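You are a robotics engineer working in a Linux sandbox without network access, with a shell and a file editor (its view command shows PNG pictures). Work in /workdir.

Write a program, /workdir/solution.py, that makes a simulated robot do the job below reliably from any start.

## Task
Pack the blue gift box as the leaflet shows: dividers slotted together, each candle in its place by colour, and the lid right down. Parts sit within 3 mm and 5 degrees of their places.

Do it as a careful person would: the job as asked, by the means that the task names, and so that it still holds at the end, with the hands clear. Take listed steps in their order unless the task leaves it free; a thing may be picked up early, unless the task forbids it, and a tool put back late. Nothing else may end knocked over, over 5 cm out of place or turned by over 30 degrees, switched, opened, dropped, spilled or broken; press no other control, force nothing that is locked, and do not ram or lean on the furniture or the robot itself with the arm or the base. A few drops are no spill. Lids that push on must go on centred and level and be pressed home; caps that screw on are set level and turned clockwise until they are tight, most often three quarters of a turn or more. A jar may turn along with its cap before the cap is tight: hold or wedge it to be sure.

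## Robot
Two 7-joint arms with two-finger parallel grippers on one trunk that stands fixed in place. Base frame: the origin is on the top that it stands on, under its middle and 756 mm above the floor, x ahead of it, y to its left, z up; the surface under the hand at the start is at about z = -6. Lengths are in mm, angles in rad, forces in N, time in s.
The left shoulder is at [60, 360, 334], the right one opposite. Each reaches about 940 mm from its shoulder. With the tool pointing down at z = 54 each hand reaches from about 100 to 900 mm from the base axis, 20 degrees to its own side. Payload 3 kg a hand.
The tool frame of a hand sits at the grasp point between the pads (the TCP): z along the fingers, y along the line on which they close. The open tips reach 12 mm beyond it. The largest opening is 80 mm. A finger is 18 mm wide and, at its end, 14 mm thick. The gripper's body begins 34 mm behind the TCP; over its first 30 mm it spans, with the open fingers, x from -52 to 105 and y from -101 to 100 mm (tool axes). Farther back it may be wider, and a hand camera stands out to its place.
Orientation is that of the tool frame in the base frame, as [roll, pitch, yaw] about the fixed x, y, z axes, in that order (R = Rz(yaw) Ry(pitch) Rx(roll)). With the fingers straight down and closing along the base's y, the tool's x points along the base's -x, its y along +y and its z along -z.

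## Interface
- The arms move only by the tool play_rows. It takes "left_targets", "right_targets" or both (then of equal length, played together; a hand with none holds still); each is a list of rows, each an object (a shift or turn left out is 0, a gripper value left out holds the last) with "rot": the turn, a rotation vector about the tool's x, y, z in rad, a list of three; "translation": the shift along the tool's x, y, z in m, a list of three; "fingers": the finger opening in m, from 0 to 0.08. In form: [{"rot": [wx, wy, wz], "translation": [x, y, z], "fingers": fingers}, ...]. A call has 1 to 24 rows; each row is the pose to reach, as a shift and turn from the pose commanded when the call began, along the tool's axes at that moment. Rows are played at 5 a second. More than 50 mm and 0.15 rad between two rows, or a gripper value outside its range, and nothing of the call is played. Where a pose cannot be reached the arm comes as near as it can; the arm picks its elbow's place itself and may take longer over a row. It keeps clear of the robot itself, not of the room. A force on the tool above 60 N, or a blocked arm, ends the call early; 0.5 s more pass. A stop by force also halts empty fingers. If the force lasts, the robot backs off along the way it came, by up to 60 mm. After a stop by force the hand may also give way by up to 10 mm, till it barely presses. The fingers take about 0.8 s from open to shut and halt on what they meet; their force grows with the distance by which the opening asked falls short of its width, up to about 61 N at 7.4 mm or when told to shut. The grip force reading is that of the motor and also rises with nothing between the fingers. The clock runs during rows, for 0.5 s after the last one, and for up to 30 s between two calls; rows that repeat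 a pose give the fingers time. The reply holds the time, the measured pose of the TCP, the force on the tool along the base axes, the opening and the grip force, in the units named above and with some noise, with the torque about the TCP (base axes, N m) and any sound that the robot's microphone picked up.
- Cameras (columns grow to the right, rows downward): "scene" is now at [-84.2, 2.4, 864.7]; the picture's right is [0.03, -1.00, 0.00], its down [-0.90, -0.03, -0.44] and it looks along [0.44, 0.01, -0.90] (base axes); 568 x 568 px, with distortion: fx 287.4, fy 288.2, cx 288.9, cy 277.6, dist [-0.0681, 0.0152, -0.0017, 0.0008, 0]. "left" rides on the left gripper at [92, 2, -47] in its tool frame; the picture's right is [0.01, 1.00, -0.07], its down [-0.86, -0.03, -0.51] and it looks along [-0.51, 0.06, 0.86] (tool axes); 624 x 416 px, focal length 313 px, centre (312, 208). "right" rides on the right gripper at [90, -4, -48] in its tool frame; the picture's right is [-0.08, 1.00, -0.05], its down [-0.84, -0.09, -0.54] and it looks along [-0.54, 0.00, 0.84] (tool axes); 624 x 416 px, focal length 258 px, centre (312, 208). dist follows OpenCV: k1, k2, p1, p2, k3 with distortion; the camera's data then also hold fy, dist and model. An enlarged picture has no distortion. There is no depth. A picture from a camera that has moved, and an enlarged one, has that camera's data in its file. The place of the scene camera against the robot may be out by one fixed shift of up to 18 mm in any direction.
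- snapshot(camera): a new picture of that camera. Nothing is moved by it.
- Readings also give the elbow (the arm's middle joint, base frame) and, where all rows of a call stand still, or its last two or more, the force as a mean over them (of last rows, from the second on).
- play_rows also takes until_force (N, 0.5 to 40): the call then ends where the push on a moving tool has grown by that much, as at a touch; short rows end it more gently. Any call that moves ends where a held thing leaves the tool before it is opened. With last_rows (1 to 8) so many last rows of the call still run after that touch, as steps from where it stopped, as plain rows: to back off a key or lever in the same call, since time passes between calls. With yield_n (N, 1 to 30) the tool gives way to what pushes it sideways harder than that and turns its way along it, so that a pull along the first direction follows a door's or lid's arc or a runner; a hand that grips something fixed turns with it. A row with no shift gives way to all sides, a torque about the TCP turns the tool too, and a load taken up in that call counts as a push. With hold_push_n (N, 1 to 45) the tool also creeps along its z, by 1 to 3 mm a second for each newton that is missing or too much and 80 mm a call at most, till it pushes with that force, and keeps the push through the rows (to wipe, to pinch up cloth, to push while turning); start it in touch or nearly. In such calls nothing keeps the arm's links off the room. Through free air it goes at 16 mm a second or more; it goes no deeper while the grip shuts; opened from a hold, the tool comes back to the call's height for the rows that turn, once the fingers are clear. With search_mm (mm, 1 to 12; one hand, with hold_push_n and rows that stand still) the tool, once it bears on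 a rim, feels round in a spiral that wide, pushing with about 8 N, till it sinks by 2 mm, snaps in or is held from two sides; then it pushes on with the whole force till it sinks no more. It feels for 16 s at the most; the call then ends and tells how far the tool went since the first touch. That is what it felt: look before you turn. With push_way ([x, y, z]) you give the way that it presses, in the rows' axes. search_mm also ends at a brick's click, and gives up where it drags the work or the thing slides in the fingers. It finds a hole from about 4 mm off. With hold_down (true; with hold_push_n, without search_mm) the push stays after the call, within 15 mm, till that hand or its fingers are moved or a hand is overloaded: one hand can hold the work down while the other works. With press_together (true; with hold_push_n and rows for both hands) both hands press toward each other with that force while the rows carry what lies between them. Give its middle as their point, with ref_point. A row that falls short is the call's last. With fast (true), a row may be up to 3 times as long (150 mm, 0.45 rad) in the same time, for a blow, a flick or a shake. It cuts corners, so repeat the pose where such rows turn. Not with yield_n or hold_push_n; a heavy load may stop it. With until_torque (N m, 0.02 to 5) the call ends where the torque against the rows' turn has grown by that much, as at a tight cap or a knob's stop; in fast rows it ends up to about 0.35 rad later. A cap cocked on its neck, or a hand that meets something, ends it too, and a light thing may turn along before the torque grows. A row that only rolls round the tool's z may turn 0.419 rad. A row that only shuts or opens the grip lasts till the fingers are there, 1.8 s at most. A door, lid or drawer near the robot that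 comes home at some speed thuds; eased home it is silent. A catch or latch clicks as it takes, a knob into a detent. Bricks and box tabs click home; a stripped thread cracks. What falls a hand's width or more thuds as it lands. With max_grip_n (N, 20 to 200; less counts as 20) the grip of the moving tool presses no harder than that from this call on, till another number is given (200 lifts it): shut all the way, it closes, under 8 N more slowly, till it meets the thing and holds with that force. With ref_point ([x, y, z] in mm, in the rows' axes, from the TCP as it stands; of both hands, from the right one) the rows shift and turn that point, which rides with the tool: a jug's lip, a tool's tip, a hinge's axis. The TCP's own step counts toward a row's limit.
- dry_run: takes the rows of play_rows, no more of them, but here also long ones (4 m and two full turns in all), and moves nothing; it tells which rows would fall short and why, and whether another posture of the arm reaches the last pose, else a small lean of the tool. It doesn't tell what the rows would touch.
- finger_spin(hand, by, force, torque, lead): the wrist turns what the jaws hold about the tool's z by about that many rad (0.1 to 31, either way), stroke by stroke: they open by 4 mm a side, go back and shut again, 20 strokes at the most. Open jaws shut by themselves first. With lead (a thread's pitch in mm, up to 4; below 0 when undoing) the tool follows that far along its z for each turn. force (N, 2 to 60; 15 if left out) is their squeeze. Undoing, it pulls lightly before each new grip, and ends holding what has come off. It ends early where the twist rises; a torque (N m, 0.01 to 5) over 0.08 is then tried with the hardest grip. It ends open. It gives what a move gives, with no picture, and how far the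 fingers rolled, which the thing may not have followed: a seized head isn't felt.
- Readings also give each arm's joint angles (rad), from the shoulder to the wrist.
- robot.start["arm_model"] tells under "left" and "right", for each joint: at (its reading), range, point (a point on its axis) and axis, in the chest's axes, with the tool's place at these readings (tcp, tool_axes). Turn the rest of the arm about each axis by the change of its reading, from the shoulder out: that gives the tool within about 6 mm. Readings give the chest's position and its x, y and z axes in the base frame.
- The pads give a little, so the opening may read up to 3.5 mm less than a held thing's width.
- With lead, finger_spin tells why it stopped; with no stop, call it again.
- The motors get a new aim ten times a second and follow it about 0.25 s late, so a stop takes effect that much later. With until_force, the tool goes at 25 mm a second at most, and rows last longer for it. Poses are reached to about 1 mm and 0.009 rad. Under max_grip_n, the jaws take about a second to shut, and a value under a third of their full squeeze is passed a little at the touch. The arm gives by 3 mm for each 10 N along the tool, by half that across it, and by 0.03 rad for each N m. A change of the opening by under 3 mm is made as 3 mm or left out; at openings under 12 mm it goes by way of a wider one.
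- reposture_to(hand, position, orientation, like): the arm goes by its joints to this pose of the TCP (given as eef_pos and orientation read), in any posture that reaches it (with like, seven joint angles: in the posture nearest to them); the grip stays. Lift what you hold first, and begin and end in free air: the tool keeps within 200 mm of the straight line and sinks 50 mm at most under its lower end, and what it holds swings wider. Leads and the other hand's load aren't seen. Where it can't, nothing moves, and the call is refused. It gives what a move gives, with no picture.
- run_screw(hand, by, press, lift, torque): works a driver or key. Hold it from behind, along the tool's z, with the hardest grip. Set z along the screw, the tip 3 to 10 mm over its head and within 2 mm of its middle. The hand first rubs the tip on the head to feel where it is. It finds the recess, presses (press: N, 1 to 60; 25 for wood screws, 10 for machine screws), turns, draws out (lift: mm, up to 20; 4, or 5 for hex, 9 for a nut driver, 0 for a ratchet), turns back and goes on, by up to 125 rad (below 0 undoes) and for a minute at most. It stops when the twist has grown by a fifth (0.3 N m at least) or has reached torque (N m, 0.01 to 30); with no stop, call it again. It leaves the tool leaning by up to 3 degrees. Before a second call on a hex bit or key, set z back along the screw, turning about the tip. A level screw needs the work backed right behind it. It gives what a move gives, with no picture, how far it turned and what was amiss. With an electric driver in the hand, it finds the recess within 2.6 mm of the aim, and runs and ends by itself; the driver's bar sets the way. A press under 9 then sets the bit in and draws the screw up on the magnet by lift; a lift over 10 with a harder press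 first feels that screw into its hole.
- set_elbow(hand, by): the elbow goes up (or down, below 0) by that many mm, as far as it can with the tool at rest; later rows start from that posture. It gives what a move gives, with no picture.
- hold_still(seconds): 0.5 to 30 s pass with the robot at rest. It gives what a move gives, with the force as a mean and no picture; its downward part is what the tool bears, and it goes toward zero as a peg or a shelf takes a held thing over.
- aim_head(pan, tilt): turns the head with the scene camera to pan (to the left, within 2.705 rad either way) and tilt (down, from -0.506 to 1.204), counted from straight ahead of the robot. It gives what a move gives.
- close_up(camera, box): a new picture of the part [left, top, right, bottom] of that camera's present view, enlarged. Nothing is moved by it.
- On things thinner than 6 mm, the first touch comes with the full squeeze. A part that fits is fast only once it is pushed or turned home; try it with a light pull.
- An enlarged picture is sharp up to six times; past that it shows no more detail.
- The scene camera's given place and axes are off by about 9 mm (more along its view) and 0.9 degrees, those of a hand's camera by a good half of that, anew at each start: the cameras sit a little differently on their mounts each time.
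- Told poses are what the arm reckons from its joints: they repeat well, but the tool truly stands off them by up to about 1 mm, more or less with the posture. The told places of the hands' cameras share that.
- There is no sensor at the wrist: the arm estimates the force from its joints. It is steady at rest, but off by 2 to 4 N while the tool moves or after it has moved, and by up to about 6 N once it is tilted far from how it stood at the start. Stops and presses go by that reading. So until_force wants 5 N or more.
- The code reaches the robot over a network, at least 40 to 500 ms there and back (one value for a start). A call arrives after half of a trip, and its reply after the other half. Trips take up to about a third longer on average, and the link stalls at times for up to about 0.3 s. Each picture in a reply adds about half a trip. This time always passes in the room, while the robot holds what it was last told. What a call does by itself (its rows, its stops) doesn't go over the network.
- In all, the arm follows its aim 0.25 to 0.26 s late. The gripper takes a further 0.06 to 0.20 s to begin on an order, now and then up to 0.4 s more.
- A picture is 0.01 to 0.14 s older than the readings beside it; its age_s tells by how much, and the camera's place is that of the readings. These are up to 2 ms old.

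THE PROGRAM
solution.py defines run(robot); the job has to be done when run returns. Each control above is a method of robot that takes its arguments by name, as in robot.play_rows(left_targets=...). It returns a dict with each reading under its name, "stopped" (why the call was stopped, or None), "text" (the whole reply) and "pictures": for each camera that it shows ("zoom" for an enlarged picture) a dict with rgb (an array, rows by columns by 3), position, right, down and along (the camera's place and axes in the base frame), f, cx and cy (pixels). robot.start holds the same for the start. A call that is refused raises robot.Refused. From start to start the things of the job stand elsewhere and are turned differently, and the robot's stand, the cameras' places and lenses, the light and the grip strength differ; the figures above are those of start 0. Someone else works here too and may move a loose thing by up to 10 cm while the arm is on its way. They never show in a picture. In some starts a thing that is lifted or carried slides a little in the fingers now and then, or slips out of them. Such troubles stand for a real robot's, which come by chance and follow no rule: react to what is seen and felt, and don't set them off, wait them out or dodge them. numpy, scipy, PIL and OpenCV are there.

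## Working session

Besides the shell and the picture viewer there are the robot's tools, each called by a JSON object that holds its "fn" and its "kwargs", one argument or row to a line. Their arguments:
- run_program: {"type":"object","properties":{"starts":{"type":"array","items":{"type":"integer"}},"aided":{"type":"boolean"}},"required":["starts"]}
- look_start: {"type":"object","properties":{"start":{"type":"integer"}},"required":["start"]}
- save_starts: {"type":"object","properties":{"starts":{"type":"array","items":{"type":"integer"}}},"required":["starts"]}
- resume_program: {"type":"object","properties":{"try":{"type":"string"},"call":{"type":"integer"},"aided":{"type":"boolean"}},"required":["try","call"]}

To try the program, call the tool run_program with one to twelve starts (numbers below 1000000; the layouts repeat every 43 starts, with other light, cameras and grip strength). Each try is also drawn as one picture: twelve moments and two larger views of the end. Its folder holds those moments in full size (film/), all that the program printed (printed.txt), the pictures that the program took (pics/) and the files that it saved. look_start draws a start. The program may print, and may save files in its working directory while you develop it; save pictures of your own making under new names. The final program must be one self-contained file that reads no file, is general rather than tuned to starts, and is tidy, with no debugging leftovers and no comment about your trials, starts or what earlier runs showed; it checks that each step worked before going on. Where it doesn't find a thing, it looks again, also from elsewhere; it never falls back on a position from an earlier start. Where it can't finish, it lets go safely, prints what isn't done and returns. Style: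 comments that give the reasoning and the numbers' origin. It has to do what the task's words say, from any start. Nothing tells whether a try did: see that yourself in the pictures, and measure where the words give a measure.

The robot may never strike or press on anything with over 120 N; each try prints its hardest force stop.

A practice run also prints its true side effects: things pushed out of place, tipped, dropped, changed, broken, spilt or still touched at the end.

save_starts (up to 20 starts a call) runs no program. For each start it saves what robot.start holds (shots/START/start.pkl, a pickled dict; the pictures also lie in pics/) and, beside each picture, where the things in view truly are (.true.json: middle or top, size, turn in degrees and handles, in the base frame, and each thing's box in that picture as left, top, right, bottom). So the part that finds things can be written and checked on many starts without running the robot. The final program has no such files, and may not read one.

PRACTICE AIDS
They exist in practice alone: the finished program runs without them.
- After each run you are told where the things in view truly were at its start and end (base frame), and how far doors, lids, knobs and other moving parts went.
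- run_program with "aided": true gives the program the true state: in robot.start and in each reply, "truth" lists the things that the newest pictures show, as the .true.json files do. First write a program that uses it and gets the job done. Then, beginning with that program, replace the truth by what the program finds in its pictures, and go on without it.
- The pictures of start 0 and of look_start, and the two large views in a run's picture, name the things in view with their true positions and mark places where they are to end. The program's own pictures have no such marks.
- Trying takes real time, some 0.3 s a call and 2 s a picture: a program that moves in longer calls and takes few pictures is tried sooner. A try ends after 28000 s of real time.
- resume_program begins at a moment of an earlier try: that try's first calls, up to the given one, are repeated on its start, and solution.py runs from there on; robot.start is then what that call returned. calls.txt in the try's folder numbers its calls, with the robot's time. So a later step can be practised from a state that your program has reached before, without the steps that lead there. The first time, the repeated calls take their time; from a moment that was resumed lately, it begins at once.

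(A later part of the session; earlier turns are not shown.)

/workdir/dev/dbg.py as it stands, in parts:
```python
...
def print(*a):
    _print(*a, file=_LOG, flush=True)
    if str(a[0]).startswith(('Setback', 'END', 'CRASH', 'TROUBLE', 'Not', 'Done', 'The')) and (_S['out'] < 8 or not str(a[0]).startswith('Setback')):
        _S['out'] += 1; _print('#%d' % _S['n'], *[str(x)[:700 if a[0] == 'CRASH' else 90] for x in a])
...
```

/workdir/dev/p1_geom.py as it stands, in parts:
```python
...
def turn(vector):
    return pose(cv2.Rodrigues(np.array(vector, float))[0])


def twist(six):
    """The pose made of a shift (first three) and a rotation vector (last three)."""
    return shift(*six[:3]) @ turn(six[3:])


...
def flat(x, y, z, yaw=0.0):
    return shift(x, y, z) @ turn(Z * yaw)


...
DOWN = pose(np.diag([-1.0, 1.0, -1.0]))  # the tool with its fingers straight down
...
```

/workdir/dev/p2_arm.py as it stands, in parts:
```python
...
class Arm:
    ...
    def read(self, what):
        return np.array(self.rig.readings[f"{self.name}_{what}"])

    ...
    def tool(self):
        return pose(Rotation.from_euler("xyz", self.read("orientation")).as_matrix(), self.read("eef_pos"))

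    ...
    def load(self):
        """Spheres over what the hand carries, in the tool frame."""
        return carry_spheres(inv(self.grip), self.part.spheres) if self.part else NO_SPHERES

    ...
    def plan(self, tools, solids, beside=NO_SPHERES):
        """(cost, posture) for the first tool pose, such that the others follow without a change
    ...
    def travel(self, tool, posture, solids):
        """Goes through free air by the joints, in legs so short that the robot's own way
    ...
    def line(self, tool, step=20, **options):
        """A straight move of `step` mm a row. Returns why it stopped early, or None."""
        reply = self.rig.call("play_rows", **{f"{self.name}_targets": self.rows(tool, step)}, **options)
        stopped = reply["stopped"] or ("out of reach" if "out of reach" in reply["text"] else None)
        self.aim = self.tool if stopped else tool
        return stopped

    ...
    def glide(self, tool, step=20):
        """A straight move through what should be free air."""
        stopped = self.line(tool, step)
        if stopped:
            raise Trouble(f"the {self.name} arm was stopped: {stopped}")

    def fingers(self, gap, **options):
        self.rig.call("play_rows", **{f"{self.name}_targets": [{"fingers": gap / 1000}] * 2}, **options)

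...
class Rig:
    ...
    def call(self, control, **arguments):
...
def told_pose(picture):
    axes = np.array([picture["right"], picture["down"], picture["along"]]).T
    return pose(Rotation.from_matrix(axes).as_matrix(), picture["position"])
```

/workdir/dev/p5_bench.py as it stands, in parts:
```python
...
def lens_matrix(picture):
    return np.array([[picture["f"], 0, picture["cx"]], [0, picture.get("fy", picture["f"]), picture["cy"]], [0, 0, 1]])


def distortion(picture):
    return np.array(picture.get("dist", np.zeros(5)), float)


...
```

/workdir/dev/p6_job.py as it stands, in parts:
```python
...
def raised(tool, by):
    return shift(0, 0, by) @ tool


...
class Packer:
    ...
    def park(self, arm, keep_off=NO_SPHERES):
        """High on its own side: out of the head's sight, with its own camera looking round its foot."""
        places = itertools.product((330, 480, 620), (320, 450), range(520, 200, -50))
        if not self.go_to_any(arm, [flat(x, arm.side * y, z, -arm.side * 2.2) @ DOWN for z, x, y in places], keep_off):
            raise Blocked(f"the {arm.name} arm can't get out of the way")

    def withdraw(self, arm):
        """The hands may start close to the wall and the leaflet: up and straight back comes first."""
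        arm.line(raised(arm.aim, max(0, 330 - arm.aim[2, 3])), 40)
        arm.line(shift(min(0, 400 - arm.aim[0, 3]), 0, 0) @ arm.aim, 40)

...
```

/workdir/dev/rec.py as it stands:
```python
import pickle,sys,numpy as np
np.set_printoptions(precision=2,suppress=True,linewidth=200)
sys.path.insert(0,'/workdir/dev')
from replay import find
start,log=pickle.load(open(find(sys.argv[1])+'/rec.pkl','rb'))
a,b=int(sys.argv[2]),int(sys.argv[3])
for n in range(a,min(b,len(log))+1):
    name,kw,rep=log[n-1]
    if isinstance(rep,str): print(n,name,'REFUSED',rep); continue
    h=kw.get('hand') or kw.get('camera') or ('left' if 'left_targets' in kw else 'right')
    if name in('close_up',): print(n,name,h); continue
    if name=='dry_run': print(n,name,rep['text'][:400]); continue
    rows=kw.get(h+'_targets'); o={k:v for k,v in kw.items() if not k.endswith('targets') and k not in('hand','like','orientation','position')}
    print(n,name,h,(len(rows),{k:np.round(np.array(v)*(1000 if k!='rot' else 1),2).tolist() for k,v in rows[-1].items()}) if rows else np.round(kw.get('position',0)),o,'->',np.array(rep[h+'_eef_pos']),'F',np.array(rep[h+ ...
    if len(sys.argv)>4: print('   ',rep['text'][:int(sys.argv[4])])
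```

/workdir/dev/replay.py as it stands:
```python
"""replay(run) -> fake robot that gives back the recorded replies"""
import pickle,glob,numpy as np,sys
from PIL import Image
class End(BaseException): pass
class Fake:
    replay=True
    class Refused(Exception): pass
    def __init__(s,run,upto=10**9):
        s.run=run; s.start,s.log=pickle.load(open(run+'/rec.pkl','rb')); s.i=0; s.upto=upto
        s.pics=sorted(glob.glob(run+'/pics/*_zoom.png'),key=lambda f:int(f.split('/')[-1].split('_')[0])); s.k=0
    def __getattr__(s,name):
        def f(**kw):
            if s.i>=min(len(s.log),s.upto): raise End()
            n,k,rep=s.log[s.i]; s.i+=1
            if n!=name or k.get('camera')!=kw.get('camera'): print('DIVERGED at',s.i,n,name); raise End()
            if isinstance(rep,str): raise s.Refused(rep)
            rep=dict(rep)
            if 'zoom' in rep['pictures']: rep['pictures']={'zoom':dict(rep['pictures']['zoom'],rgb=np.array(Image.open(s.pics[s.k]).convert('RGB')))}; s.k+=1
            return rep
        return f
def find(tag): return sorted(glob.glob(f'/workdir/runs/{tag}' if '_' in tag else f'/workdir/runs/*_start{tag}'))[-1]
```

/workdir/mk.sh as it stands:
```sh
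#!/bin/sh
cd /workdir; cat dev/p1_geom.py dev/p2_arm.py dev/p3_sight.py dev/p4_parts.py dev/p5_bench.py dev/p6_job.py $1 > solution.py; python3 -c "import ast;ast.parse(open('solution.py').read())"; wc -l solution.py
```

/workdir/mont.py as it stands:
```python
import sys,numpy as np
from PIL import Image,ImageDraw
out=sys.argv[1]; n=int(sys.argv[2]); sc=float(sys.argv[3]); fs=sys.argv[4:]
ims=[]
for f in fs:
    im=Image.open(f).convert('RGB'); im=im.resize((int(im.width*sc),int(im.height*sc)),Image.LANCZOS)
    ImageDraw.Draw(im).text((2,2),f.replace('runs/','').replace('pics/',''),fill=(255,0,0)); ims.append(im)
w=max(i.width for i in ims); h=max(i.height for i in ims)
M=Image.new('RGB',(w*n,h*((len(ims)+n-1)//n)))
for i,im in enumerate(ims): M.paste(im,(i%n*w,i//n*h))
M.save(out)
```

{"fn": "run_program", "kwargs": {
  "starts": [7],
  "aided": true
}}

```text
start 7: the program ran to its end; ended at 18 s after 14 calls; force stops 0; side effects: none; picture: runs/020_start7/film.png
truly, at the start (base frame, mm): gift box middle [230.0, -54.0, 10.0], turned -122.0 degrees; long divider middle [210.0, 240.0, 22.0], turned 97.0 degrees; short divider middle [254.0, 246.0, 22.0], turned 97.0 degrees; short divider middle [298.0, 251.0, 22.0], turned 97.0 degrees; cream votive middle [417.0, 362.0, 32.0], turned 116.0 degrees; purple votive middle [146.0, -216.0, 21.0], turned -137.0 degrees; yellow votive middle [391.0, 142.0, 32.0], turned -117.0 degrees; yellow votive middle [194.0, -309.0, 32.0], turned -152.0 degrees; purple votive middle [343.0, 341.0, 32.0], turned 12.0 degrees; cream votive middle [224.0, -226.0, 32.0], turned 8.0 degrees; gift box lid middle [386.0, -336.0, 36.0], turned 136.0 degrees; yellow t-shirt middle [577.0, 41.0, 38.0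], its own corners (two of the hem, then the upper outer ends) [[477.0, 77.0, -6.0], [509.0, 61.0, -6.0], [482.0, -4.0, 23.0], [483.0, 10.0, -4.0]], the middle of its top edge [637.0, 22.0, 71.0], 12% lying open; divider board middle [294.0, 251.0, 4.0], turned -83.0 degrees; gift box leaflet middle [597.0, -360.0, 125.0], turned -87.0 degrees
truly, at the end (base frame, mm): gift box lid middle [386.0, -336.0, 36.0], turned 136.0 degrees; yellow t-shirt middle [577.0, 41.0, 38.0], its own corners (two of the hem, then the upper outer ends) [[477.0, 77.0, -6.0], [509.0, 61.0, -6.0], [482.0, -4.0, 23.0], [483.0, 10.0, -4.0]], the middle of its top edge [637.0, 22.0, 71.0], 12% lying open; divider board middle [294.0, 251.0, 4.0], turned -83.0 degrees; gift box leaflet middle [597.0, -360.0, 125.0], turned -87.0 degrees
[]
[]
[]
[]
[]
[]
[]
```

```bash
cd /workdir && python3 - <<'E'
import pickle,numpy as np
from PIL import Image
P=pickle.load(open('runs/020_start7/p.pkl','rb'))
for i,p in enumerate(P): Image.fromarray(np.uint8(p['rgb'])).save(f'/tmp/h{i}.png')
E
python3 mont.py m.png 3 0.85 /tmp/h[0-5].png
```

```text
(no output)
```

View /workdir/m.png

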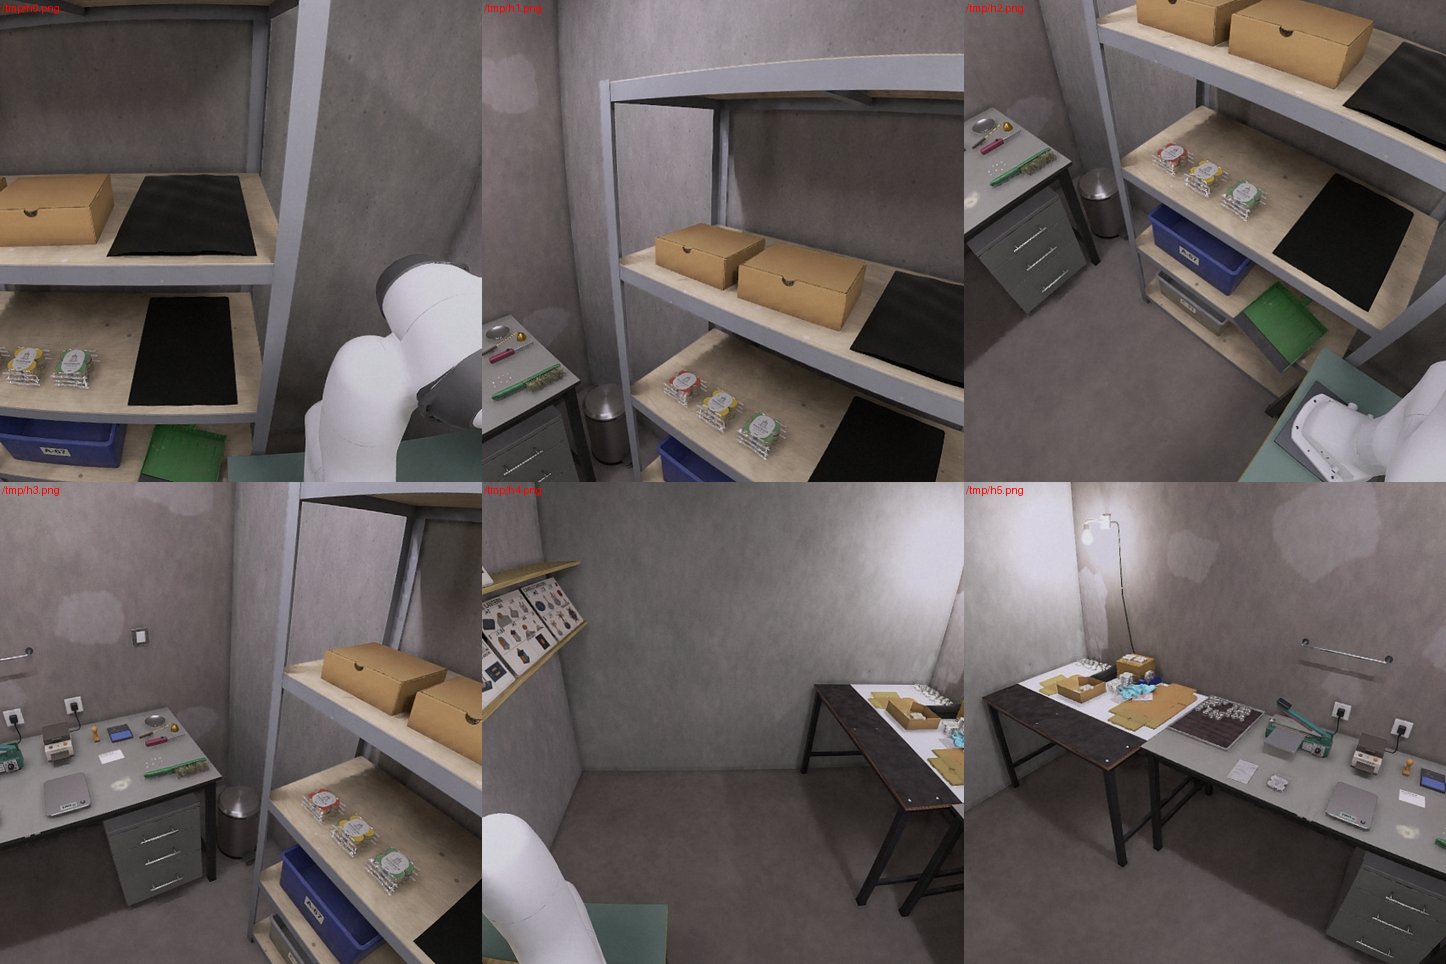

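```bash
cd /workdir && cat dev/off.py | head -20; cat > dev/t12.py <<'E'
exec(open('/workdir/dev/off.py').read())
for f in ('p5_bench','p6_job'): exec(open(f'/workdir/dev/{f}.py').read())
for s in range(31):
    class R: start=pickle.load(open(f'/workdir/shots/{s}/start.pkl','rb'))
    b=Packer(R).bench; r=cv2.minAreaRect(b.outline); f=b.fence
    print(s,np.round(r[0]),np.round(sorted(r[1])),round((r[2]+45)%90-45,1),'left edge at x=0: %.0f right at x=0: %.0f far: %.0f'%(-f[1][0,3]/f[1][0,1]-15,-f[2][0,3]/f[2][0,1]+15,-f[0][0,3]/f[0][0,0]+20), 'elbows',np.round(R.start['left_elbow']),np.round(R.start['left_eef_pos']))
P=pickle.load(open('runs/020_start7/p.pkl','rb'))
def ray(p,u,v):
    q=cv2.undistortPoints(np.array([[[u,v]]],float),lens_matrix(p),distortion(p))[0,0]; F=told_pose(p)@twist(np.array([16,.3,10.5,0,.2/57,-1.1/57]))
    return F[:3,3],F[:3,:3]@np.r_[q,1]
for name,i,u,v,z in (('table corner',0,229/.85,457/.85,-6),('table edge',0,303/.85,453/.85,-6),('far post foot',2,(1143-964)/.85,308/.85,-756),('far post foot',3,250/.85,(940-482)/.85,-756)):
    o,d=ray(P[i],u,v); print(name,o+d*(z-o[2])/d[2])
for u,v in ((300,5),(328,5),(272,290),(292,290),(256,440),(268,440),(270,270),(5,268)):
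    o,d=ray(P[0],u/.85,v/.85); print(u,v,[(o+d*(y-o[1])/d[1]).round() for y in (540,570)])
E
python3 dev/t12.py
```

```text
import pickle,glob,time,sys
for _f in ('p1_geom','p2_arm','p3_sight','p4_parts'): exec(open(f'/workdir/dev/{_f}.py').read())
np.set_printoptions(precision=2,suppress=True,linewidth=200)
from PIL import Image
def load(path):
    D=pickle.load(open(path+'/log.pkl','rb'))
    class R: start=D['start']
    rig=Rig(R); V=[]
    for e in D['log']:
        rig.readings.update(e['rd']); T=told_pose(e['pic'])
        b=np.vstack([a.body() for a in rig.arms.values()]+[a.column for a in rig.arms.values()]+[POLE[:3]])
        b=b[np.linalg.norm(b[:,:3]-T[:3,3],axis=1)>b[:,3]+10]
        v=View(e['pic'],np.eye(4),b); v.camera=e['cam']; v.rgb=e['pic']['rgb']; v.tag=e['tag']; v.zoom=e['zoom']; v.rd=e['rd']; v.tool=rig.arms[e['cam']].tool if e['cam']!='scene' else None; V.append(v)
    return V,D['truth'],rig
RUNS=sorted(glob.glob('/workdir/runs/00[78]_start*'),key=lambda s:int(s.split('start')[-1]))
def draw(v,things,reach=1.5,hiders=[],k=1):
    im=cv2.resize(v.rgb,None,fx=k,fy=k,interpolation=cv2.INTER_CUBIC).copy()
    for t in things:
        tr=trace(v,t,hiders+[s for o in things if o is not t for s in o.solids],reach); m=misses(v,t,tr)
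        for p,ok,mm in zip(v.project(carry(t.scaled,tr[0])),tr[3],m):
0 [333.  19.] [ 810. 1222.] 5.5 left edge at x=0: 601 right at x=0: -627 far: 742 elbows [167. 329. 641.] [602. 193. 295.]
1 [381. -28.] [ 828. 1239.] 2.1 left edge at x=0: 578 right at x=0: -661 far: 794 elbows [149. 337. 647.] [579. 217. 279.]
2 [368.   3.] [ 831. 1241.] 4.9 left edge at x=0: 594 right at x=0: -651 far: 785 elbows [146. 332. 648.] [554. 193. 249.]
3 [386.  10.] [ 806. 1206.] 3.5 left edge at x=0: 590 right at x=0: -618 far: 790 elbows [166. 330. 642.] [610. 193. 324.]
4 [334.  50.] [ 828. 1243.] -1.8 left edge at x=0: 683 right at x=0: -561 far: 747 elbows [ 34. 354. 660.] [478. 260. 309.]
5 [350. -30.] [ 814. 1225.] -6.3 left edge at x=0: 625 right at x=0: -608 far: 762 elbows [120. 363. 655.] [548. 389. 252.]
6 [302.  67.] [ 806. 1223.] -0.4 left edge at x=0: 680 right at x=0: -542 far: 704 elbows [102. 365. 658.] [517. 430. 240.]
7 [300.  -5.] [ 804. 1200.] 1.9 left edge at x=0: 585 right at x=0: -616 far: 702 elbows [103. 363. 658.] [544. 393. 282.]
8 [287. 163.] [ 787. 1223.] -5.3 left edge at x=0: 804 right at x=0: -424 far: 667 elbows [-35. 334. 645.] [396. 411. 261.]
9 [332. 114.] [ 787. 1180.] -2.1 left edge at x=0: 717 right at x=0: -464 far: 722 elbows [ 42. 353. 660.] [485. 468. 321.]
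10 [316.  18.] [ 816. 1228.] 0.0 left edge at x=0: 632 right at x=0: -596 far: 724 elbows [ 33. 350. 659.] [471. 479. 316.]
11 [384. -61.] [ 841. 1231.] 6.5 left edge at x=0: 516 right at x=0: -724 far: 800 elbows [123. 329. 653.] [543. 134. 331.]
12 [337.  98.] [ 794. 1196.] 2.0 left edge at x=0: 685 right at x=0: -512 far: 738 elbows [158. 307. 641.] [550. 102. 266.]
13 [360.  -6.] [ 841. 1256.] -2.1 left edge at x=0: 636 right at x=0: -621 far: 781 elbows [ 83. 352. 660.] [544. 317. 333.]
14 [370. -71.] [ 796. 1203.] 2.5 left edge at x=0: 515 right at x=0: -688 far: 766 elbows [-123.  369.  604.] [338. 302. 390.]
15 [328.  14.] [ 808. 1212.] 0.0 left edge at x=0: 620 right at x=0: -592 far: 732 elbows [ 46. 340. 660.] [478. 237. 288.]
16 [365.  66.] [ 847. 1262.] -6.6 left edge at x=0: 743 right at x=0: -527 far: 784 elbows [ 65. 362. 661.] [500. 448. 287.]
17 [337.  40.] [ 844. 1260.] -4.0 left edge at x=0: 695 right at x=0: -568 far: 758 elbows [-43. 356. 644.] [426. 364. 341.]
18 [352.  27.] [ 816. 1225.] 5.5 left edge at x=0: 608 right at x=0: -622 far: 764 elbows [ 80. 361. 660.] [537. 356. 321.]
19 [353. -25.] [ 809. 1216.] 2.8 left edge at x=0: 566 right at x=0: -651 far: 757 elbows [153. 317. 644.] [556. 119. 283.]
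20 [348.  93.] [ 805. 1210.] 2.8 left edge at x=0: 681 right at x=0: -530 far: 756 elbows [105. 357. 657.] [524. 330. 240.]
21 [314. -31.] [ 817. 1245.] 3.6 left edge at x=0: 573 right at x=0: -674 far: 721 elbows [ 50. 356. 660.] [486. 463. 298.]
22 [319.  58.] [ 825. 1236.] 4.1 left edge at x=0: 655 right at x=0: -585 far: 737 elbows [157. 340. 645.] [614. 237. 343.]
23 [331. -87.] [ 822. 1240.] 4.7 left edge at x=0: 508 right at x=0: -736 far: 736 elbows [ 44. 359. 660.] [488. 337. 289.]
24 [355.  39.] [ 805. 1212.] 6.1 left edge at x=0: 610 right at x=0: -609 far: 764 elbows [ 99. 360. 658.] [553. 349. 309.]
25 [368.  -8.] [ 804. 1209.] 3.4 left edge at x=0: 575 right at x=0: -636 far: 770 elbows [153. 354. 647.] [600. 327. 284.]
26 [354.  55.] [ 815. 1224.] 6.5 left edge at x=0: 631 right at x=0: -602 far: 770 elbows [218. 317. 616.] [652. 190. 264.]
27 [353. -11.] [ 799. 1216.] 2.4 left edge at x=0: 583 right at x=0: -634 far: 752 elbows [131. 352. 653.] [564. 302. 265.]
28 [334. -57.] [ 808. 1212.] 4.3 left edge at x=0: 526 right at x=0: -690 far: 735 elbows [110. 363. 657.] [546. 392. 268.]
29 [340.  92.] [ 820. 1225.] -1.6 left edge at x=0: 715 right at x=0: -511 far: 748 elbows [ 19. 341. 658.] [444. 532. 342.]
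30 [349.  -4.] [ 797. 1196.] -4.0 left edge at x=0: 620 right at x=0: -579 far: 748 elbows [ -4. 350. 654.] [449. 406. 311.]
table corner [-125.68  559.22   -6.  ]
table edge [ 73.14 569.44  -6.  ]
far post foot [-891.58  483.92 -756.  ]
far post foot [-915.99  522.71 -756.  ]
300 5 [array([-69., 540., 973.]), array([-64., 570., 976.])]
328 5 [array([-39., 540., 975.]), array([-31., 570., 978.])]
272 290 [array([-70., 540., 586.]), array([-65., 570., 562.])]
292 290 [array([-38., 540., 587.]), array([-31., 570., 563.])]
256 440 [array([-64., 540., 126.]), array([-59., 570.,  68.])]
268 440 [array([-36., 540., 126.]), array([-28., 570.,  68.])]
270 270 [array([-76., 540., 625.]), array([-71., 570., 604.])]
5 268 [array([-505.,  540.,  613.]), array([-531.,  570.,  591.])]
```

```bash
cd /workdir && head -3 runs/019_start16/log.txt | cut -c1-700; head -1 runs/019_start5/log.txt | cut -c1-300; python3 dev/rec.py 019_start16 11 17 | cut -c1-200; grep -v "search" runs/019_start13/log.txt | cut -c1-230 | sed -n '/^#2[23]/p;/^#30[0-9]/,/^#34/p;/^#36/p'; grep -v search runs/019_start17/log.txt | cut -c1-230 | sed -n '/^#33[3-9]/,$p';  python3 dev/rec.py 019_start17 344 347 | cut -c1-330
```

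```text
#10 t16 search  -> box@[409.  70.  11.] 0.78; rack@[371. 346.  10.] 0.78; lid@[ 418. -191.   16.] 0.83; leaflet@[  0.  -2. 133.] 0.00; long divider@[ 0.  0. 15.] 0.00; short divider@[ 0.  0. 15.] 0.00; short divider@[ 0.  0. 15.] 0.00; purple candle@[449. 458.  28.] 0.92; purple candle@[ 200. -301.   17.] 0.87; yellow candle@[534. 465.  17.] 0.94; yellow candle@[ 206. -232.   17.] 0.90; cream candle@[172. -86.  17.] 0.97; cream candle@[464. 344.  28.] 0.88
#16 t34 calibrate left !! the left camera didn't see enough of the box
Setback: the left camera didn't see enough of the box.
#12 t17 search  -> box@[351. -92.  11.] 0.66; rack@[ 269. -276.   10.] 0.00; lid@[ 382. -338.   62.] 0.82; leaflet@[ 580. -414.  147.] 0.99; long divider@[ 0.  0. 15.] 0.00; short divider@[ 0.  0. 15.] 0.00; short divider@[ 0.  0. 15.] 0.00; purple candle@[391. 376.  17.] 0.92; purple candle@[ 0.  0
11 reposture_to left [398. 352. 318.] {} -> [397.2 351.9 318.1] F [ 1.2 -0.2 -0.5] gap 80.2 q [ 0.04 -0.63 -0.03  2.7   0.02  1.11 -1.33] None
12 reposture_to left [445. 169. 378.] {} -> [444.9 168.2 378.2] F [-1.1  0.  -1. ] gap 80.2 q [ 0.41 -0.53  0.06  2.54 -0.04  0.88  0.  ] None
13 reposture_to left [336.  39. 240.] {} -> [335.9  39.1 239.4] F [ 0.8 -0.3  0.2] gap 80.2 q [ 0.68 -0.24  0.19  2.6   0.06  0.78  1.32] None
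14 close_up left
15 reposture_to left [316. 162. 263.] {} -> [315.7 162.6 263.3] F [ 0.8 -1.3 -0.1] gap 80.2 q [ 0.71 -0.63 -0.06  2.85 -0.04  0.92 -0.11] None
16 close_up left
17 reposture_to left [321. 146. 240.] {} -> [320.6 146.1 239.6] F [ 0.3  0.7 -0.1] gap 80.2 q [ 0.7  -0.52 -0.02  2.84 -0.01  0.84  0.01] None
#23 t41 calibrate left -> [-9.8 -0.4  3.3 -0.2  0.4 -0.1] scene [-4.  -6.4 39.9 -0.8  1.1  0.1] scale 1.0070 box [343.4  52.5  -4.8   0.    0.  -25. ]
#223 t358 lower  -> -0.6 F[-1.5 -1.2  1.7]
#228 t364 inspect  ->  ERR[ 0.1 -0.1 -1.5] tilt 0 sup (0.93,0.94)
#228 t364 move  -> cream candle@[ 243. -271.   29.] left d0.0 take 0.4(0 deg) put 2.1(0 deg) w39
#236 t378 sight left cream candle@[ 243. -271.   29.] True -> 0.73 ERR[ 0.2 -0.1 -0.6] tilt 0
#236 t378 move  -> cream candle@[ 243. -270.   29.] left d0.0 take 0.4(0 deg) put 2.3(0 deg) w39
#305 t489 sight left purple candle@[ 202. -344.   29.] True -> 1.61 ERR[-0.9  0.1 -0.7] tilt 0
#308 t492 sight left purple candle@[ 201. -343.   29.] False -> 0.21 ERR[-0.9 -0.1 -0.6] tilt 0
#322 t516 measure_held  -> purple candle box [345.9  52.8  -5.    0.   -0.  -24.8] grip [17.9 -0.6 44.1 -0.3 21.1  0.1] sup (0.91,0.81,0.60,0.79) gap 39.5 right ERR[-0.1  0.7 -1. ] tilt 0
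#325 t520 measure_held  -> purple candle box [345.7  52.9  -4.8   0.   -0.  -24.7] grip [18.   0.1 42.1 -0.5 21.3 -0. ] sup (0.79,0.85,0.68,0.67) gap 39.5 right ERR[0.4 0.6 0.4] tilt 2
#328 t528 lower  -> 10.1 F[-1.8 -1.7 -2.5]
Setback: the purple candle caught on an edge.
#334 t543 measure_held  -> purple candle box [345.   52.1  -5.1   0.   -0.  -24.7] grip [18.   0.1 43.6 -0.7 21.9 -0.1] sup (0.90,0.82,0.59,0.77) gap 39.5 right ERR[-1.4  0.4 -1.1] tilt 2
#337 t545 measure_held  -> purple candle box [345.   52.   -5.1   0.   -0.  -24.7] grip [18.4 -0.2 44.  -0.5 23.4 -0.1] sup (0.89,0.85,0.65,0.77) gap 39.5 right ERR[-1.6  0.  -1.7] tilt 1
#340 t553 lower  -> 7.7 F[-1.4 -1.8 -2.4]
#360 t585 measure_held  -> purple candle box [345.6  52.6  -4.9   0.   -0.  -24.8] grip [18.2  0.1 43.4 -0.4 21.8  0. ] sup (0.82,0.82,0.62,0.83) gap 39.5 right ERR[ 0.2  1.  -0.7] tilt 0
#363 t588 measure_held  -> purple candle box [345.8  52.7  -5.    0.   -0.  -24.7] grip [17.7  0.1 42.9 -0.5 20.6 -0. ] sup (0.84,0.85,0.65,0.67) gap 39.5 right ERR[-0.2  0.2  0. ] tilt 1
#368 t598 lower  -> 10.1 F[ 0.9 -1.8 -1. ]
#338 t662 sight right lid@[ 358. -298.   30.] True -> 1.42 ERR[ 0.4 -0.6  0.9] tilt 0
#341 t665 sight right lid@[ 357. -297.   30.] False -> 0.15 ERR[ 0.5 -0.6  0.9] tilt 0
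#346 play_rows STOP stopped in row 11 (right hand): the held thing left the tool; the commanded pose is now the measured one []
Setback: the lid isn't in the fingers.
#348 t677 move  -> lid@[ 358. -298.   30.] right d0.8 take 1.6(11 deg) put 0.7(11 deg) w18
#352 t684 sight right lid@[ 358. -298.   30.] True -> inf ERR[ 92.3 -12.8   0.9] tilt 0
Setback: the lid isn't where it was.
#354 t687 move  -> lid@[ 259. -285.   30.] left d0.0 take 0.4(0 deg) put 0.8(0 deg) w18
#360 t702 sight left lid@[ 259. -285.   30.] True -> 4.22 ERR[-2.6  3.   0.9] tilt 0
#363 t705 sight left lid@[ 257. -281.   30.] False -> 1.12 ERR[-2.6  4.   1. ] tilt 0
#374 t723 measure_held  -> lid box [405.4  40.9   0.    0.    0.  -47.5] grip [ 3.8 -0.9 55.   0.1 -0.2  0. ] sup (None,0.81,0.75,0.90) gap 16.9 right ERR[0.4 0.9 4.5] tilt 0
#377 t728 measure_held  -> lid box [405.6  41.3   0.4   0.    0.  -47.5] grip [ 3.8 -1.2 54.9 -0.  -0.3  0. ] sup (None,0.54,0.69,0.90) gap 16.9 right ERR[1.5 1.1 4.4] tilt 0
#381 t738 lower  -> 0.0 F[-3.   2.5 17.1]
miss [ 0.5 -0.4  0.4 -0.3  0.1  0.1]
#386 t745 inspect  ->  ERR[0.2 0.3 4.5] tilt 0 sup (0.86,0.70)
END calls 388 sim 752 s cpu 118 s
344 play_rows right (7, {'translation': [0.0, 0.0, 25.0], 'rot': [0.0, 0.0, 0.0]}) {'until_force': 9} -> [ 357.6 -296.6   65.6] F [ 0.3 -1.3 -1.7] gap 34.1 q [ 0.17  0.05  0.04  2.89  0.25  0.39 -2.89] None
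345 play_rows right (2, {'fingers': 0.0}) {'max_grip_n': 40} -> [ 357.8 -296.7   65.7] F [ 0.7 -2.1  0.5] gap 16.9 q [ 0.17  0.05  0.04  2.89  0.25  0.39 -2.89] None
346 play_rows right (11, {'translation': [-16.74, 0.0, -82.56], 'rot': [0.0, 0.0, 0.0]}) {} -> [ 357.3 -297.   149.5] F [-0.9 -1.5 -2.9] gap 11.2 q [ 0.15 -0.28  0.03  2.9   0.15  0.71 -2.8 ] stopped in row 11 (right hand): the held thing left the tool; the commanded pose is now th
347 reposture_to right [ 405. -379.  269.] {} -> [ 405.1 -379.6  269.2] F [-0.4 -0.4 -2.3] gap 0.0 q [-0.07 -0.56  0.01  2.78  0.01  0.91 -2.26] None
```

```bash
cd /workdir && grep "move" runs/019_start13/log.txt | cut -c1-150 | tail -4; python3 dev/rec.py 019_start13 326 329 | cut -c1-400; python3 dev/rec.py 019_start13 328 328 2000 | grep -i "left_t\|stopped"; python3 mont.py m.png 2 1 runs/019_start13/o{324,325}.jpg runs/019_start16/o{014,016}.jpg runs/019_start6/o{266,268}.jpg
```

```text
#228 t364 move  -> cream candle@[ 243. -271.   29.] left d0.0 take 0.4(0 deg) put 2.1(0 deg) w39
#236 t378 move  -> cream candle@[ 243. -270.   29.] left d0.0 take 0.4(0 deg) put 2.3(0 deg) w39
#268 t427 move  -> yellow candle@[ 237. -399.   19.] right d3.2 take 1.7(46 deg) put 2.7(46 deg) w39
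#298 t474 move  -> purple candle@[ 202. -344.   29.] left d1.6 take 4.7(23 deg) put 2.9(23 deg) w39
326 play_rows left (1, {'translation': [-2.69, -0.49, -4.82], 'rot': [0.0, -0.0, -0.0]}) {} -> [355.1  75.3  87.9] F [ 0.3 -2.3 -2.1] gap 39.5 q [ 0.41  0.26  0.39  2.44 -0.35  0.83 -3.27] None
327 play_rows left (3, {'translation': [2.91, 0.06, 7.45], 'rot': [0.0, 0.0, 0.0]}) {} -> [355.   75.2  79.6] F [-0.4 -1.8 -1.1] gap 39.5 q [ 0.41  0.28  0.38  2.44 -0.36  0.81 -3.26] None
328 play_rows left (17, {'translation': [11.73, 0.26, 30.07], 'rot': [0.0, 0.0, 0.0]}) {'until_force': 8} -> [355.7  74.8  53.4] F [-1.8 -1.7 -2.5] gap 39.5 q [ 0.42  0.36  0.36  2.42 -0.41  0.77 -3.22] stopped in row 17 (left hand): the force on the tool changed by as much as was asked; the 
329 play_rows left (11, {'translation': [-30.17, -0.43, -76.86], 'rot': [0.0, 0.0, 0.0]}) {} -> [354.8  76.1 137.1] F [ 0.9 -2.7 -4. ] gap 39.5 q [ 0.38  0.13  0.44  2.45 -0.25  0.94 -3.35] None
328 play_rows left (17, {'translation': [11.73, 0.26, 30.07], 'rot': [0.0, 0.0, 0.0]}) {'until_force': 8} -> [355.7  74.8  53.4] F [-1.8 -1.7 -2.5] gap 39.5 q [ 0.42  0.36  0.36  2.42 -0.41  0.77 -3.22] stopped in row 17 (left hand): the force on the tool changed by as much as was asked; the 
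left_torque: [0.05, -0.25, 0.09]
stopped in row 17 (left hand): the force on the tool changed by as much as was asked; the commanded pose now lies on the row's line, as far along as the tool got
```

View /workdir/m.png

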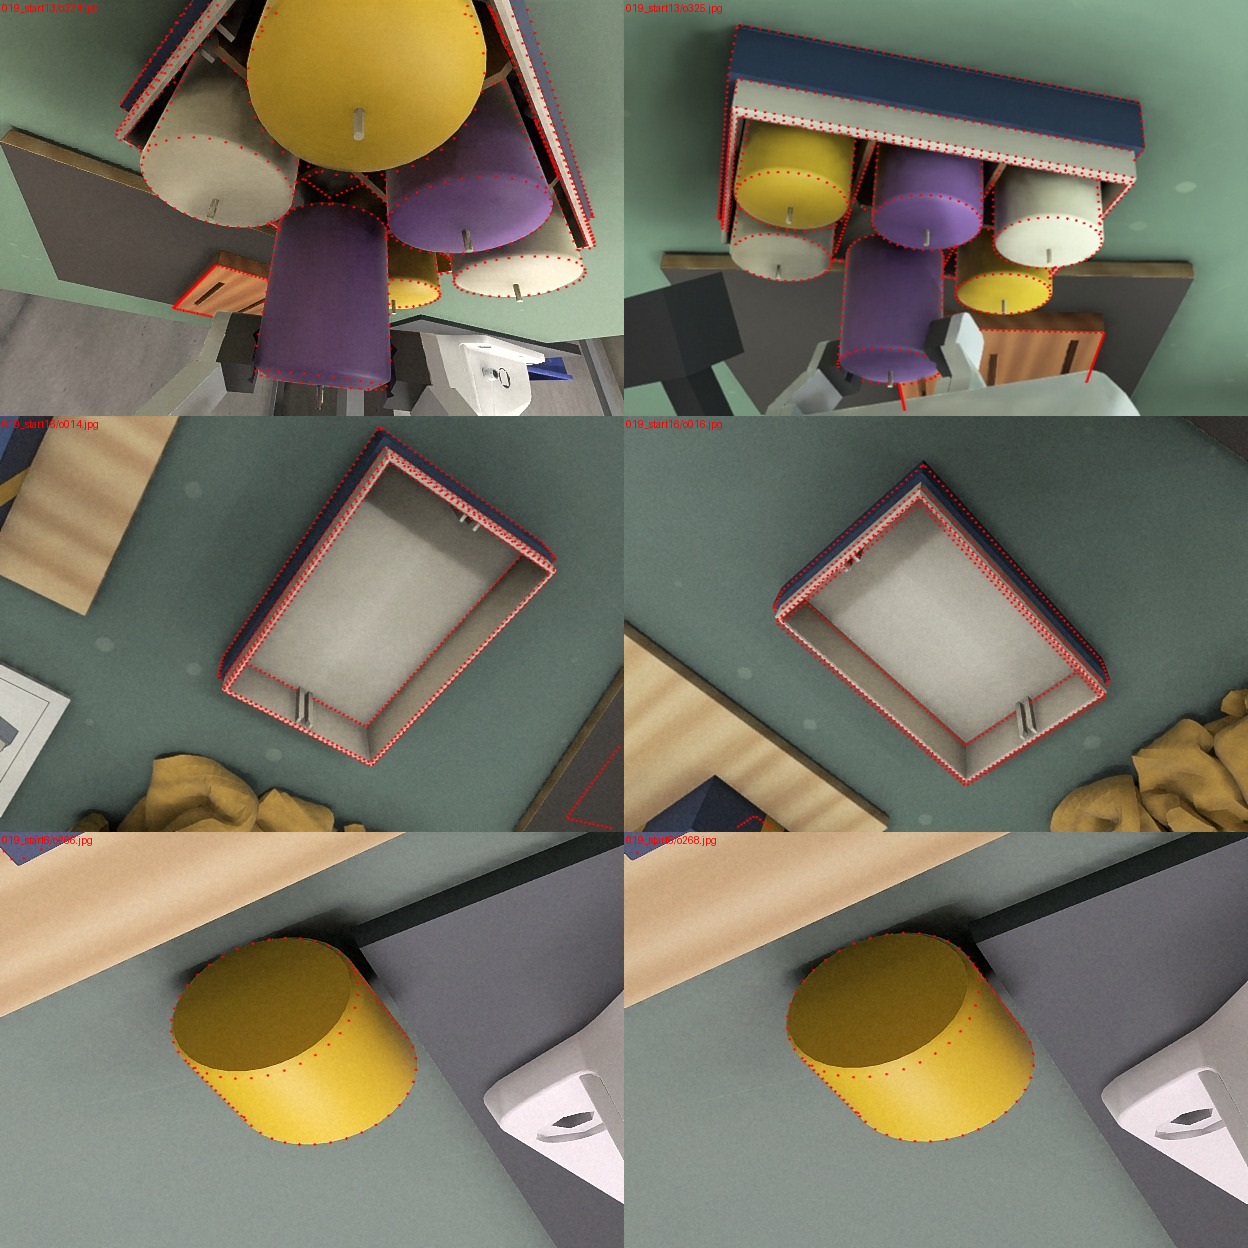

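```bash
cd /workdir && cat > dev/probe2.py <<'E'

def run(robot):
    np.set_printoptions(precision=1,suppress=True)
    P=Packer(robot); L,R=P.arms; b=P.bench
    T=lambda r,n:[t for t in r['truth'] if t['name']==n]
    tr=robot.start
    h=T(tr,'gift box')[0]['foot_top_z'][0]; b.height=h
    for a in P.arms: P.withdraw(a)
    P.park(R)
    d=max(T(tr,'short divider'),key=lambda t:t['centre'][0])
    yaw=np.radians(d['yaw'])-np.pi
    g=flat(*d['centre'][:2],d['foot_top_z'][1]-3,yaw)@DOWN
    L.fingers(18); c,q=L.plan([raised(g,80),g],[]); L.travel(raised(g,80),q,[]); L.glide(g,8); L.fingers(0,max_grip_n=40); L.glide(raised(g,90),10)
    p=flat(240,40,h+110,yaw)@DOWN; L.glide(p); L.fingers(40); L.glide(raised(p,80))
    for k,(dz,f) in enumerate(((0,20),(0,60))):
        r=P.rig.call('snapshot',camera='left'); d=min(T(r,'short divider'),key=lambda t:t['centre'][2]); print(d)
        cv2.imwrite('a%d.png'%k,np.asarray(r['pictures']['left']['rgb'])[...,::-1])
        y=(np.radians(d['yaw'])-yaw+np.pi/2)%np.pi-np.pi/2+yaw
        g=flat(*d['centre'][:2],h+12,y)@DOWN
        L.fingers(46); L.glide(raised(g,12),10); print(L.line(raised(g,-6),1,until_force=6),L.tool[:3,3],h)
        L.line(raised(L.aim,0.0),1); print(L.tool[:3,3],L.read('ft_force'))
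        L.fingers(0,max_grip_n=f); print('gap',L.gap,L.read('gripper_force'),L.tool[:3,3],L.read('ft_force'))
        print(L.line(raised(L.aim,60),4),L.gap)
        r=P.rig.call('snapshot',camera='left'); print(T(r,'short divider'))
        cv2.imwrite('b%d.png'%k,np.asarray(r['pictures']['left']['rgb'])[...,::-1])
        L.line(L.aim@turn(X*0.6),4); L.line(L.aim@turn(X*-0.6),4); print(L.gap)
        L.line(raised(L.aim,-57),4); L.fingers(46); L.glide(raised(L.aim,120))
        if robot.start['left_eef_pos'][1]<150: break
E
./mk.sh dev/probe2.py
```

```text
1853 solution.py
```

{"fn": "run_program", "kwargs": {
  "starts": [11,15],
  "aided": true
}}

```text
start 11: the program ran to its end; ended at 57 s after 26 calls; force stops 0; side effects: none; picture: runs/021_start11/film.png
truly, at the start (base frame, mm): gift box middle [430.0, -74.0, 16.0], turned -50.0 degrees; long divider middle [269.0, 215.0, 28.0], turned 94.0 degrees; short divider middle [313.0, 217.0, 28.0], turned 94.0 degrees; short divider middle [357.0, 220.0, 28.0], turned 94.0 degrees; cream votive middle [483.0, 335.0, 37.0], turned -15.0 degrees; purple votive middle [438.0, 225.0, 38.0], turned 109.0 degrees; yellow votive middle [301.0, -457.0, 37.0], turned 16.0 degrees; yellow votive middle [282.0, -299.0, 37.0], turned -90.0 degrees; purple votive middle [365.0, 116.0, 38.0], turned -170.0 degrees; cream votive middle [274.0, -238.0, 37.0], turned 115.0 degrees; gift box lid middle [465.0, -336.0, 41.0], turned -114.0 degrees; gift box leaflet middle [673.0, -368.0, 131.0], turned -84.0 degrees; lid board middle [409.0, -345.0, 3.0], turned -85.0 degrees; yellow t-shirt middle [634.0, 31.0, 44.0], its own corners (two of the hem, then the upper outer ends) [[532.0, 63.0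, 0.0], [565.0, 48.0, 0.0], [541.0, -18.0, 29.0], [541.0, -5.0, 2.0]], the middle of its top edge [694.0, 15.0, 77.0], 12% lying open; divider board middle [352.0, 220.0, 9.0], turned -86.0 degrees
truly, at the end (base frame, mm): gift box middle [430.0, -74.0, 16.0], turned -50.0 degrees; short divider middle [313.0, 217.0, 28.0], turned 94.0 degrees; short divider middle [240.0, 30.0, 14.0], turned 94.0 degrees; cream votive middle [482.0, 335.0, 38.0], turned -15.0 degrees; purple votive middle [438.0, 225.0, 38.0], turned 109.0 degrees; yellow votive middle [301.0, -457.0, 37.0], turned 16.0 degrees; yellow votive middle [282.0, -299.0, 37.0], turned -90.0 degrees; purple votive middle [365.0, 116.0, 38.0], turned -170.0 degrees; cream votive middle [274.0, -238.0, 37.0], turned 115.0 degrees; gift box lid middle [465.0, -336.0, 41.0], turned -114.0 degrees; divider board middle [352.0, 220.0, 9.0], turned -86.0 degrees; lid board middle [409.0, -345.0, 3.0], turned -85.0 degrees; yellow t-shirt middle [634.0, 31.0, 44.0], its own corners (two of the hem, then the upper outer ends) [[532.0, 63.0, 0.0], [565.0, 48.0, 0.0], [541.0, -18.0, 29.0], [541.0, -5.0, 2.0]], the middle of its top edge [694.0, 15.0, 77.0], 12% lying open
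{'name': 'short divider', 'centre': [240.0, 30.0, 14.0], 'size': [92.0, 2.0, 31.0], 'yaw': 94.0, 'tilt': 0, 'foot_top_z': [-2.0, 30.0]}
stopped in row 14 (left hand): the force on the tool changed by as much as was asked; the commanded pose now lies on the row's line, as far along as the tool got [240.   29.5  10.5] -2.0
[240.   29.5  10.5] [-0.5 -0.3  0.6]
gap 2.5 23.1 [240.1  29.6  10.5] [-0.1  0.1  1. ]
None 2.5
[{'name': 'short divider', 'centre': [313.0, 217.0, 28.0], 'size': [92.0, 2.0, 31.0], 'yaw': 94.0, 'tilt': 0, 'foot_top_z': [12.0, 43.0]}, {'name': 'short divider', 'centre': [240.0, 31.0, 74.0], 'size': [92.0, 2.0, 31.0], 'yaw': 94.0, 'tilt': 0, 'foot_top_z': [58.0, 89.0]}]
2.5

start 15: the program ran to its end; ended at 85 s after 39 calls; force stops 0; side effects: none; picture: runs/021_start15/film.png
truly, at the start (base frame, mm): gift box middle [384.0, 10.0, 10.0], turned 75.0 degrees; long divider middle [296.0, 309.0, 21.0], turned 84.0 degrees; short divider middle [338.0, 305.0, 21.0], turned 84.0 degrees; short divider middle [379.0, 301.0, 21.0], turned 84.0 degrees; cream votive middle [279.0, -322.0, 30.0], turned 81.0 degrees; purple votive middle [440.0, 386.0, 30.0], turned 32.0 degrees; yellow votive middle [476.0, 317.0, 30.0], turned 162.0 degrees; yellow votive middle [247.0, -198.0, 30.0], turned 80.0 degrees; purple votive middle [502.0, 399.0, 30.0], turned 89.0 degrees; cream votive middle [208.0, -358.0, 30.0], turned -66.0 degrees; gift box lid middle [399.0, -344.0, 34.0], turned -95.0 degrees; divider board middle [375.0, 302.0, 4.0], turned -96.0 degrees; gift box leaflet middle [606.0, -366.0, 126.0], turned -91.0 degrees; yellow t-shirt middle [613.0, 47.0, 39.0], its own corners (two of the hem, then the upper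 outer ends) [[515.0, 89.0, -5.0], [546.0, 71.0, -5.0], [515.0, 7.0, 24.0], [517.0, 21.0, -3.0]], the middle of its top edge [671.0, 25.0, 72.0], 12% lying open; lid board middle [334.0, -298.0, -2.0], turned -89.0 degrees
truly, at the end (base frame, mm): gift box middle [384.0, 10.0, 10.0], turned 75.0 degrees; short divider middle [337.0, 305.0, 21.0], turned 84.0 degrees; short divider middle [239.0, 41.0, 8.0], turned 84.0 degrees; cream votive middle [279.0, -322.0, 30.0], turned 81.0 degrees; purple votive middle [439.0, 386.0, 30.0], turned 31.0 degrees; yellow votive middle [475.0, 317.0, 30.0], turned 162.0 degrees; yellow votive middle [247.0, -198.0, 30.0], turned 80.0 degrees; purple votive middle [501.0, 399.0, 30.0], turned 89.0 degrees; cream votive middle [208.0, -358.0, 30.0], turned -66.0 degrees; gift box lid middle [399.0, -344.0, 34.0], turned -95.0 degrees; divider board middle [374.0, 302.0, 4.0], turned -96.0 degrees; lid board middle [334.0, -298.0, -2.0], turned -89.0 degrees; yellow t-shirt middle [613.0, 47.0, 39.0], its own corners (two of the hem, then the upper outer ends) [[515.0, 89.0, -5.0], [546.0, 71.0, -5.0], [515.0, 7.0, 24.0], [517.0, 21.0, -3.0]], the middle of its top edge [671.0, 25.0, 72.0], 12% lying open; gift box leaflet middle [606.0, -366.0, 126.0], turned -91.0 degrees
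{'name': 'short divider', 'centre': [240.0, 40.0, 8.0], 'size': [87.0, 2.0, 30.0], 'yaw': 84.0, 'tilt': 0, 'foot_top_z': [-7.0, 23.0]}
stopped in row 14 (left hand): the force on the tool changed by as much as was asked; the commanded pose now lies on the row's line, as far along as the tool got [240.2  39.7   6. ] -7.0
[240.1  39.7   6. ] [ 0.2 -1.2  1. ]
gap 2.2 19.8 [240.2  39.7   5.9] [-0.1 -1.2  0.6]
None 2.2
[{'name': 'short divider', 'centre': [337.0, 305.0, 21.0], 'size': [87.0, 2.0, 30.0], 'yaw': 84.0, 'tilt': 0, 'foot_top_z': [6.0, 36.0]}, {'name': 'short divider', 'centre': [240.0, 40.0, 68.0], 'size': [87.0, 2.0, 30.0], 'yaw': 84.0, 'tilt': 0, 'foot_top_z': [53.0, 83.0]}]
2.2
{'name': 'short divider', 'centre': [240.0, 41.0, 8.0], 'size': [87.0, 2.0, 30.0], 'yaw': 84.0, 'tilt': 0, 'foot_top_z': [-7.0, 23.0]}
stopped in row 13 (left hand): the force on the tool changed by as much as was asked; the commanded pose now lies on the row's line, as far along as the tool got [239.9  41.4   6. ] -7.0
[240.   41.4   6. ] [-1.  -0.9  1.3]
gap 2.2 48.4 [239.7  41.    6.2] [-0.9 -1.1  1.8]
None 2.2
[{'name': 'short divider', 'centre': [337.0, 305.0, 21.0], 'size': [87.0, 2.0, 30.0], 'yaw': 84.0, 'tilt': 0, 'foot_top_z': [6.0, 36.0]}, {'name': 'short divider', 'centre': [239.0, 40.0, 68.0], 'size': [87.0, 2.0, 30.0], 'yaw': 84.0, 'tilt': 0, 'foot_top_z': [53.0, 82.0]}]
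2.2
```

```bash
cd /workdir && sed -i 's/p=flat(240,40,h+110,yaw)@DOWN; L.glide(p); L.fingers(40)/p=flat(240,40,h+110,yaw)@DOWN; L.glide(p@turn(X*0.3)); L.fingers(40)/' dev/probe2.py && ./mk.sh dev/probe2.py
```

```text
1853 solution.py
```

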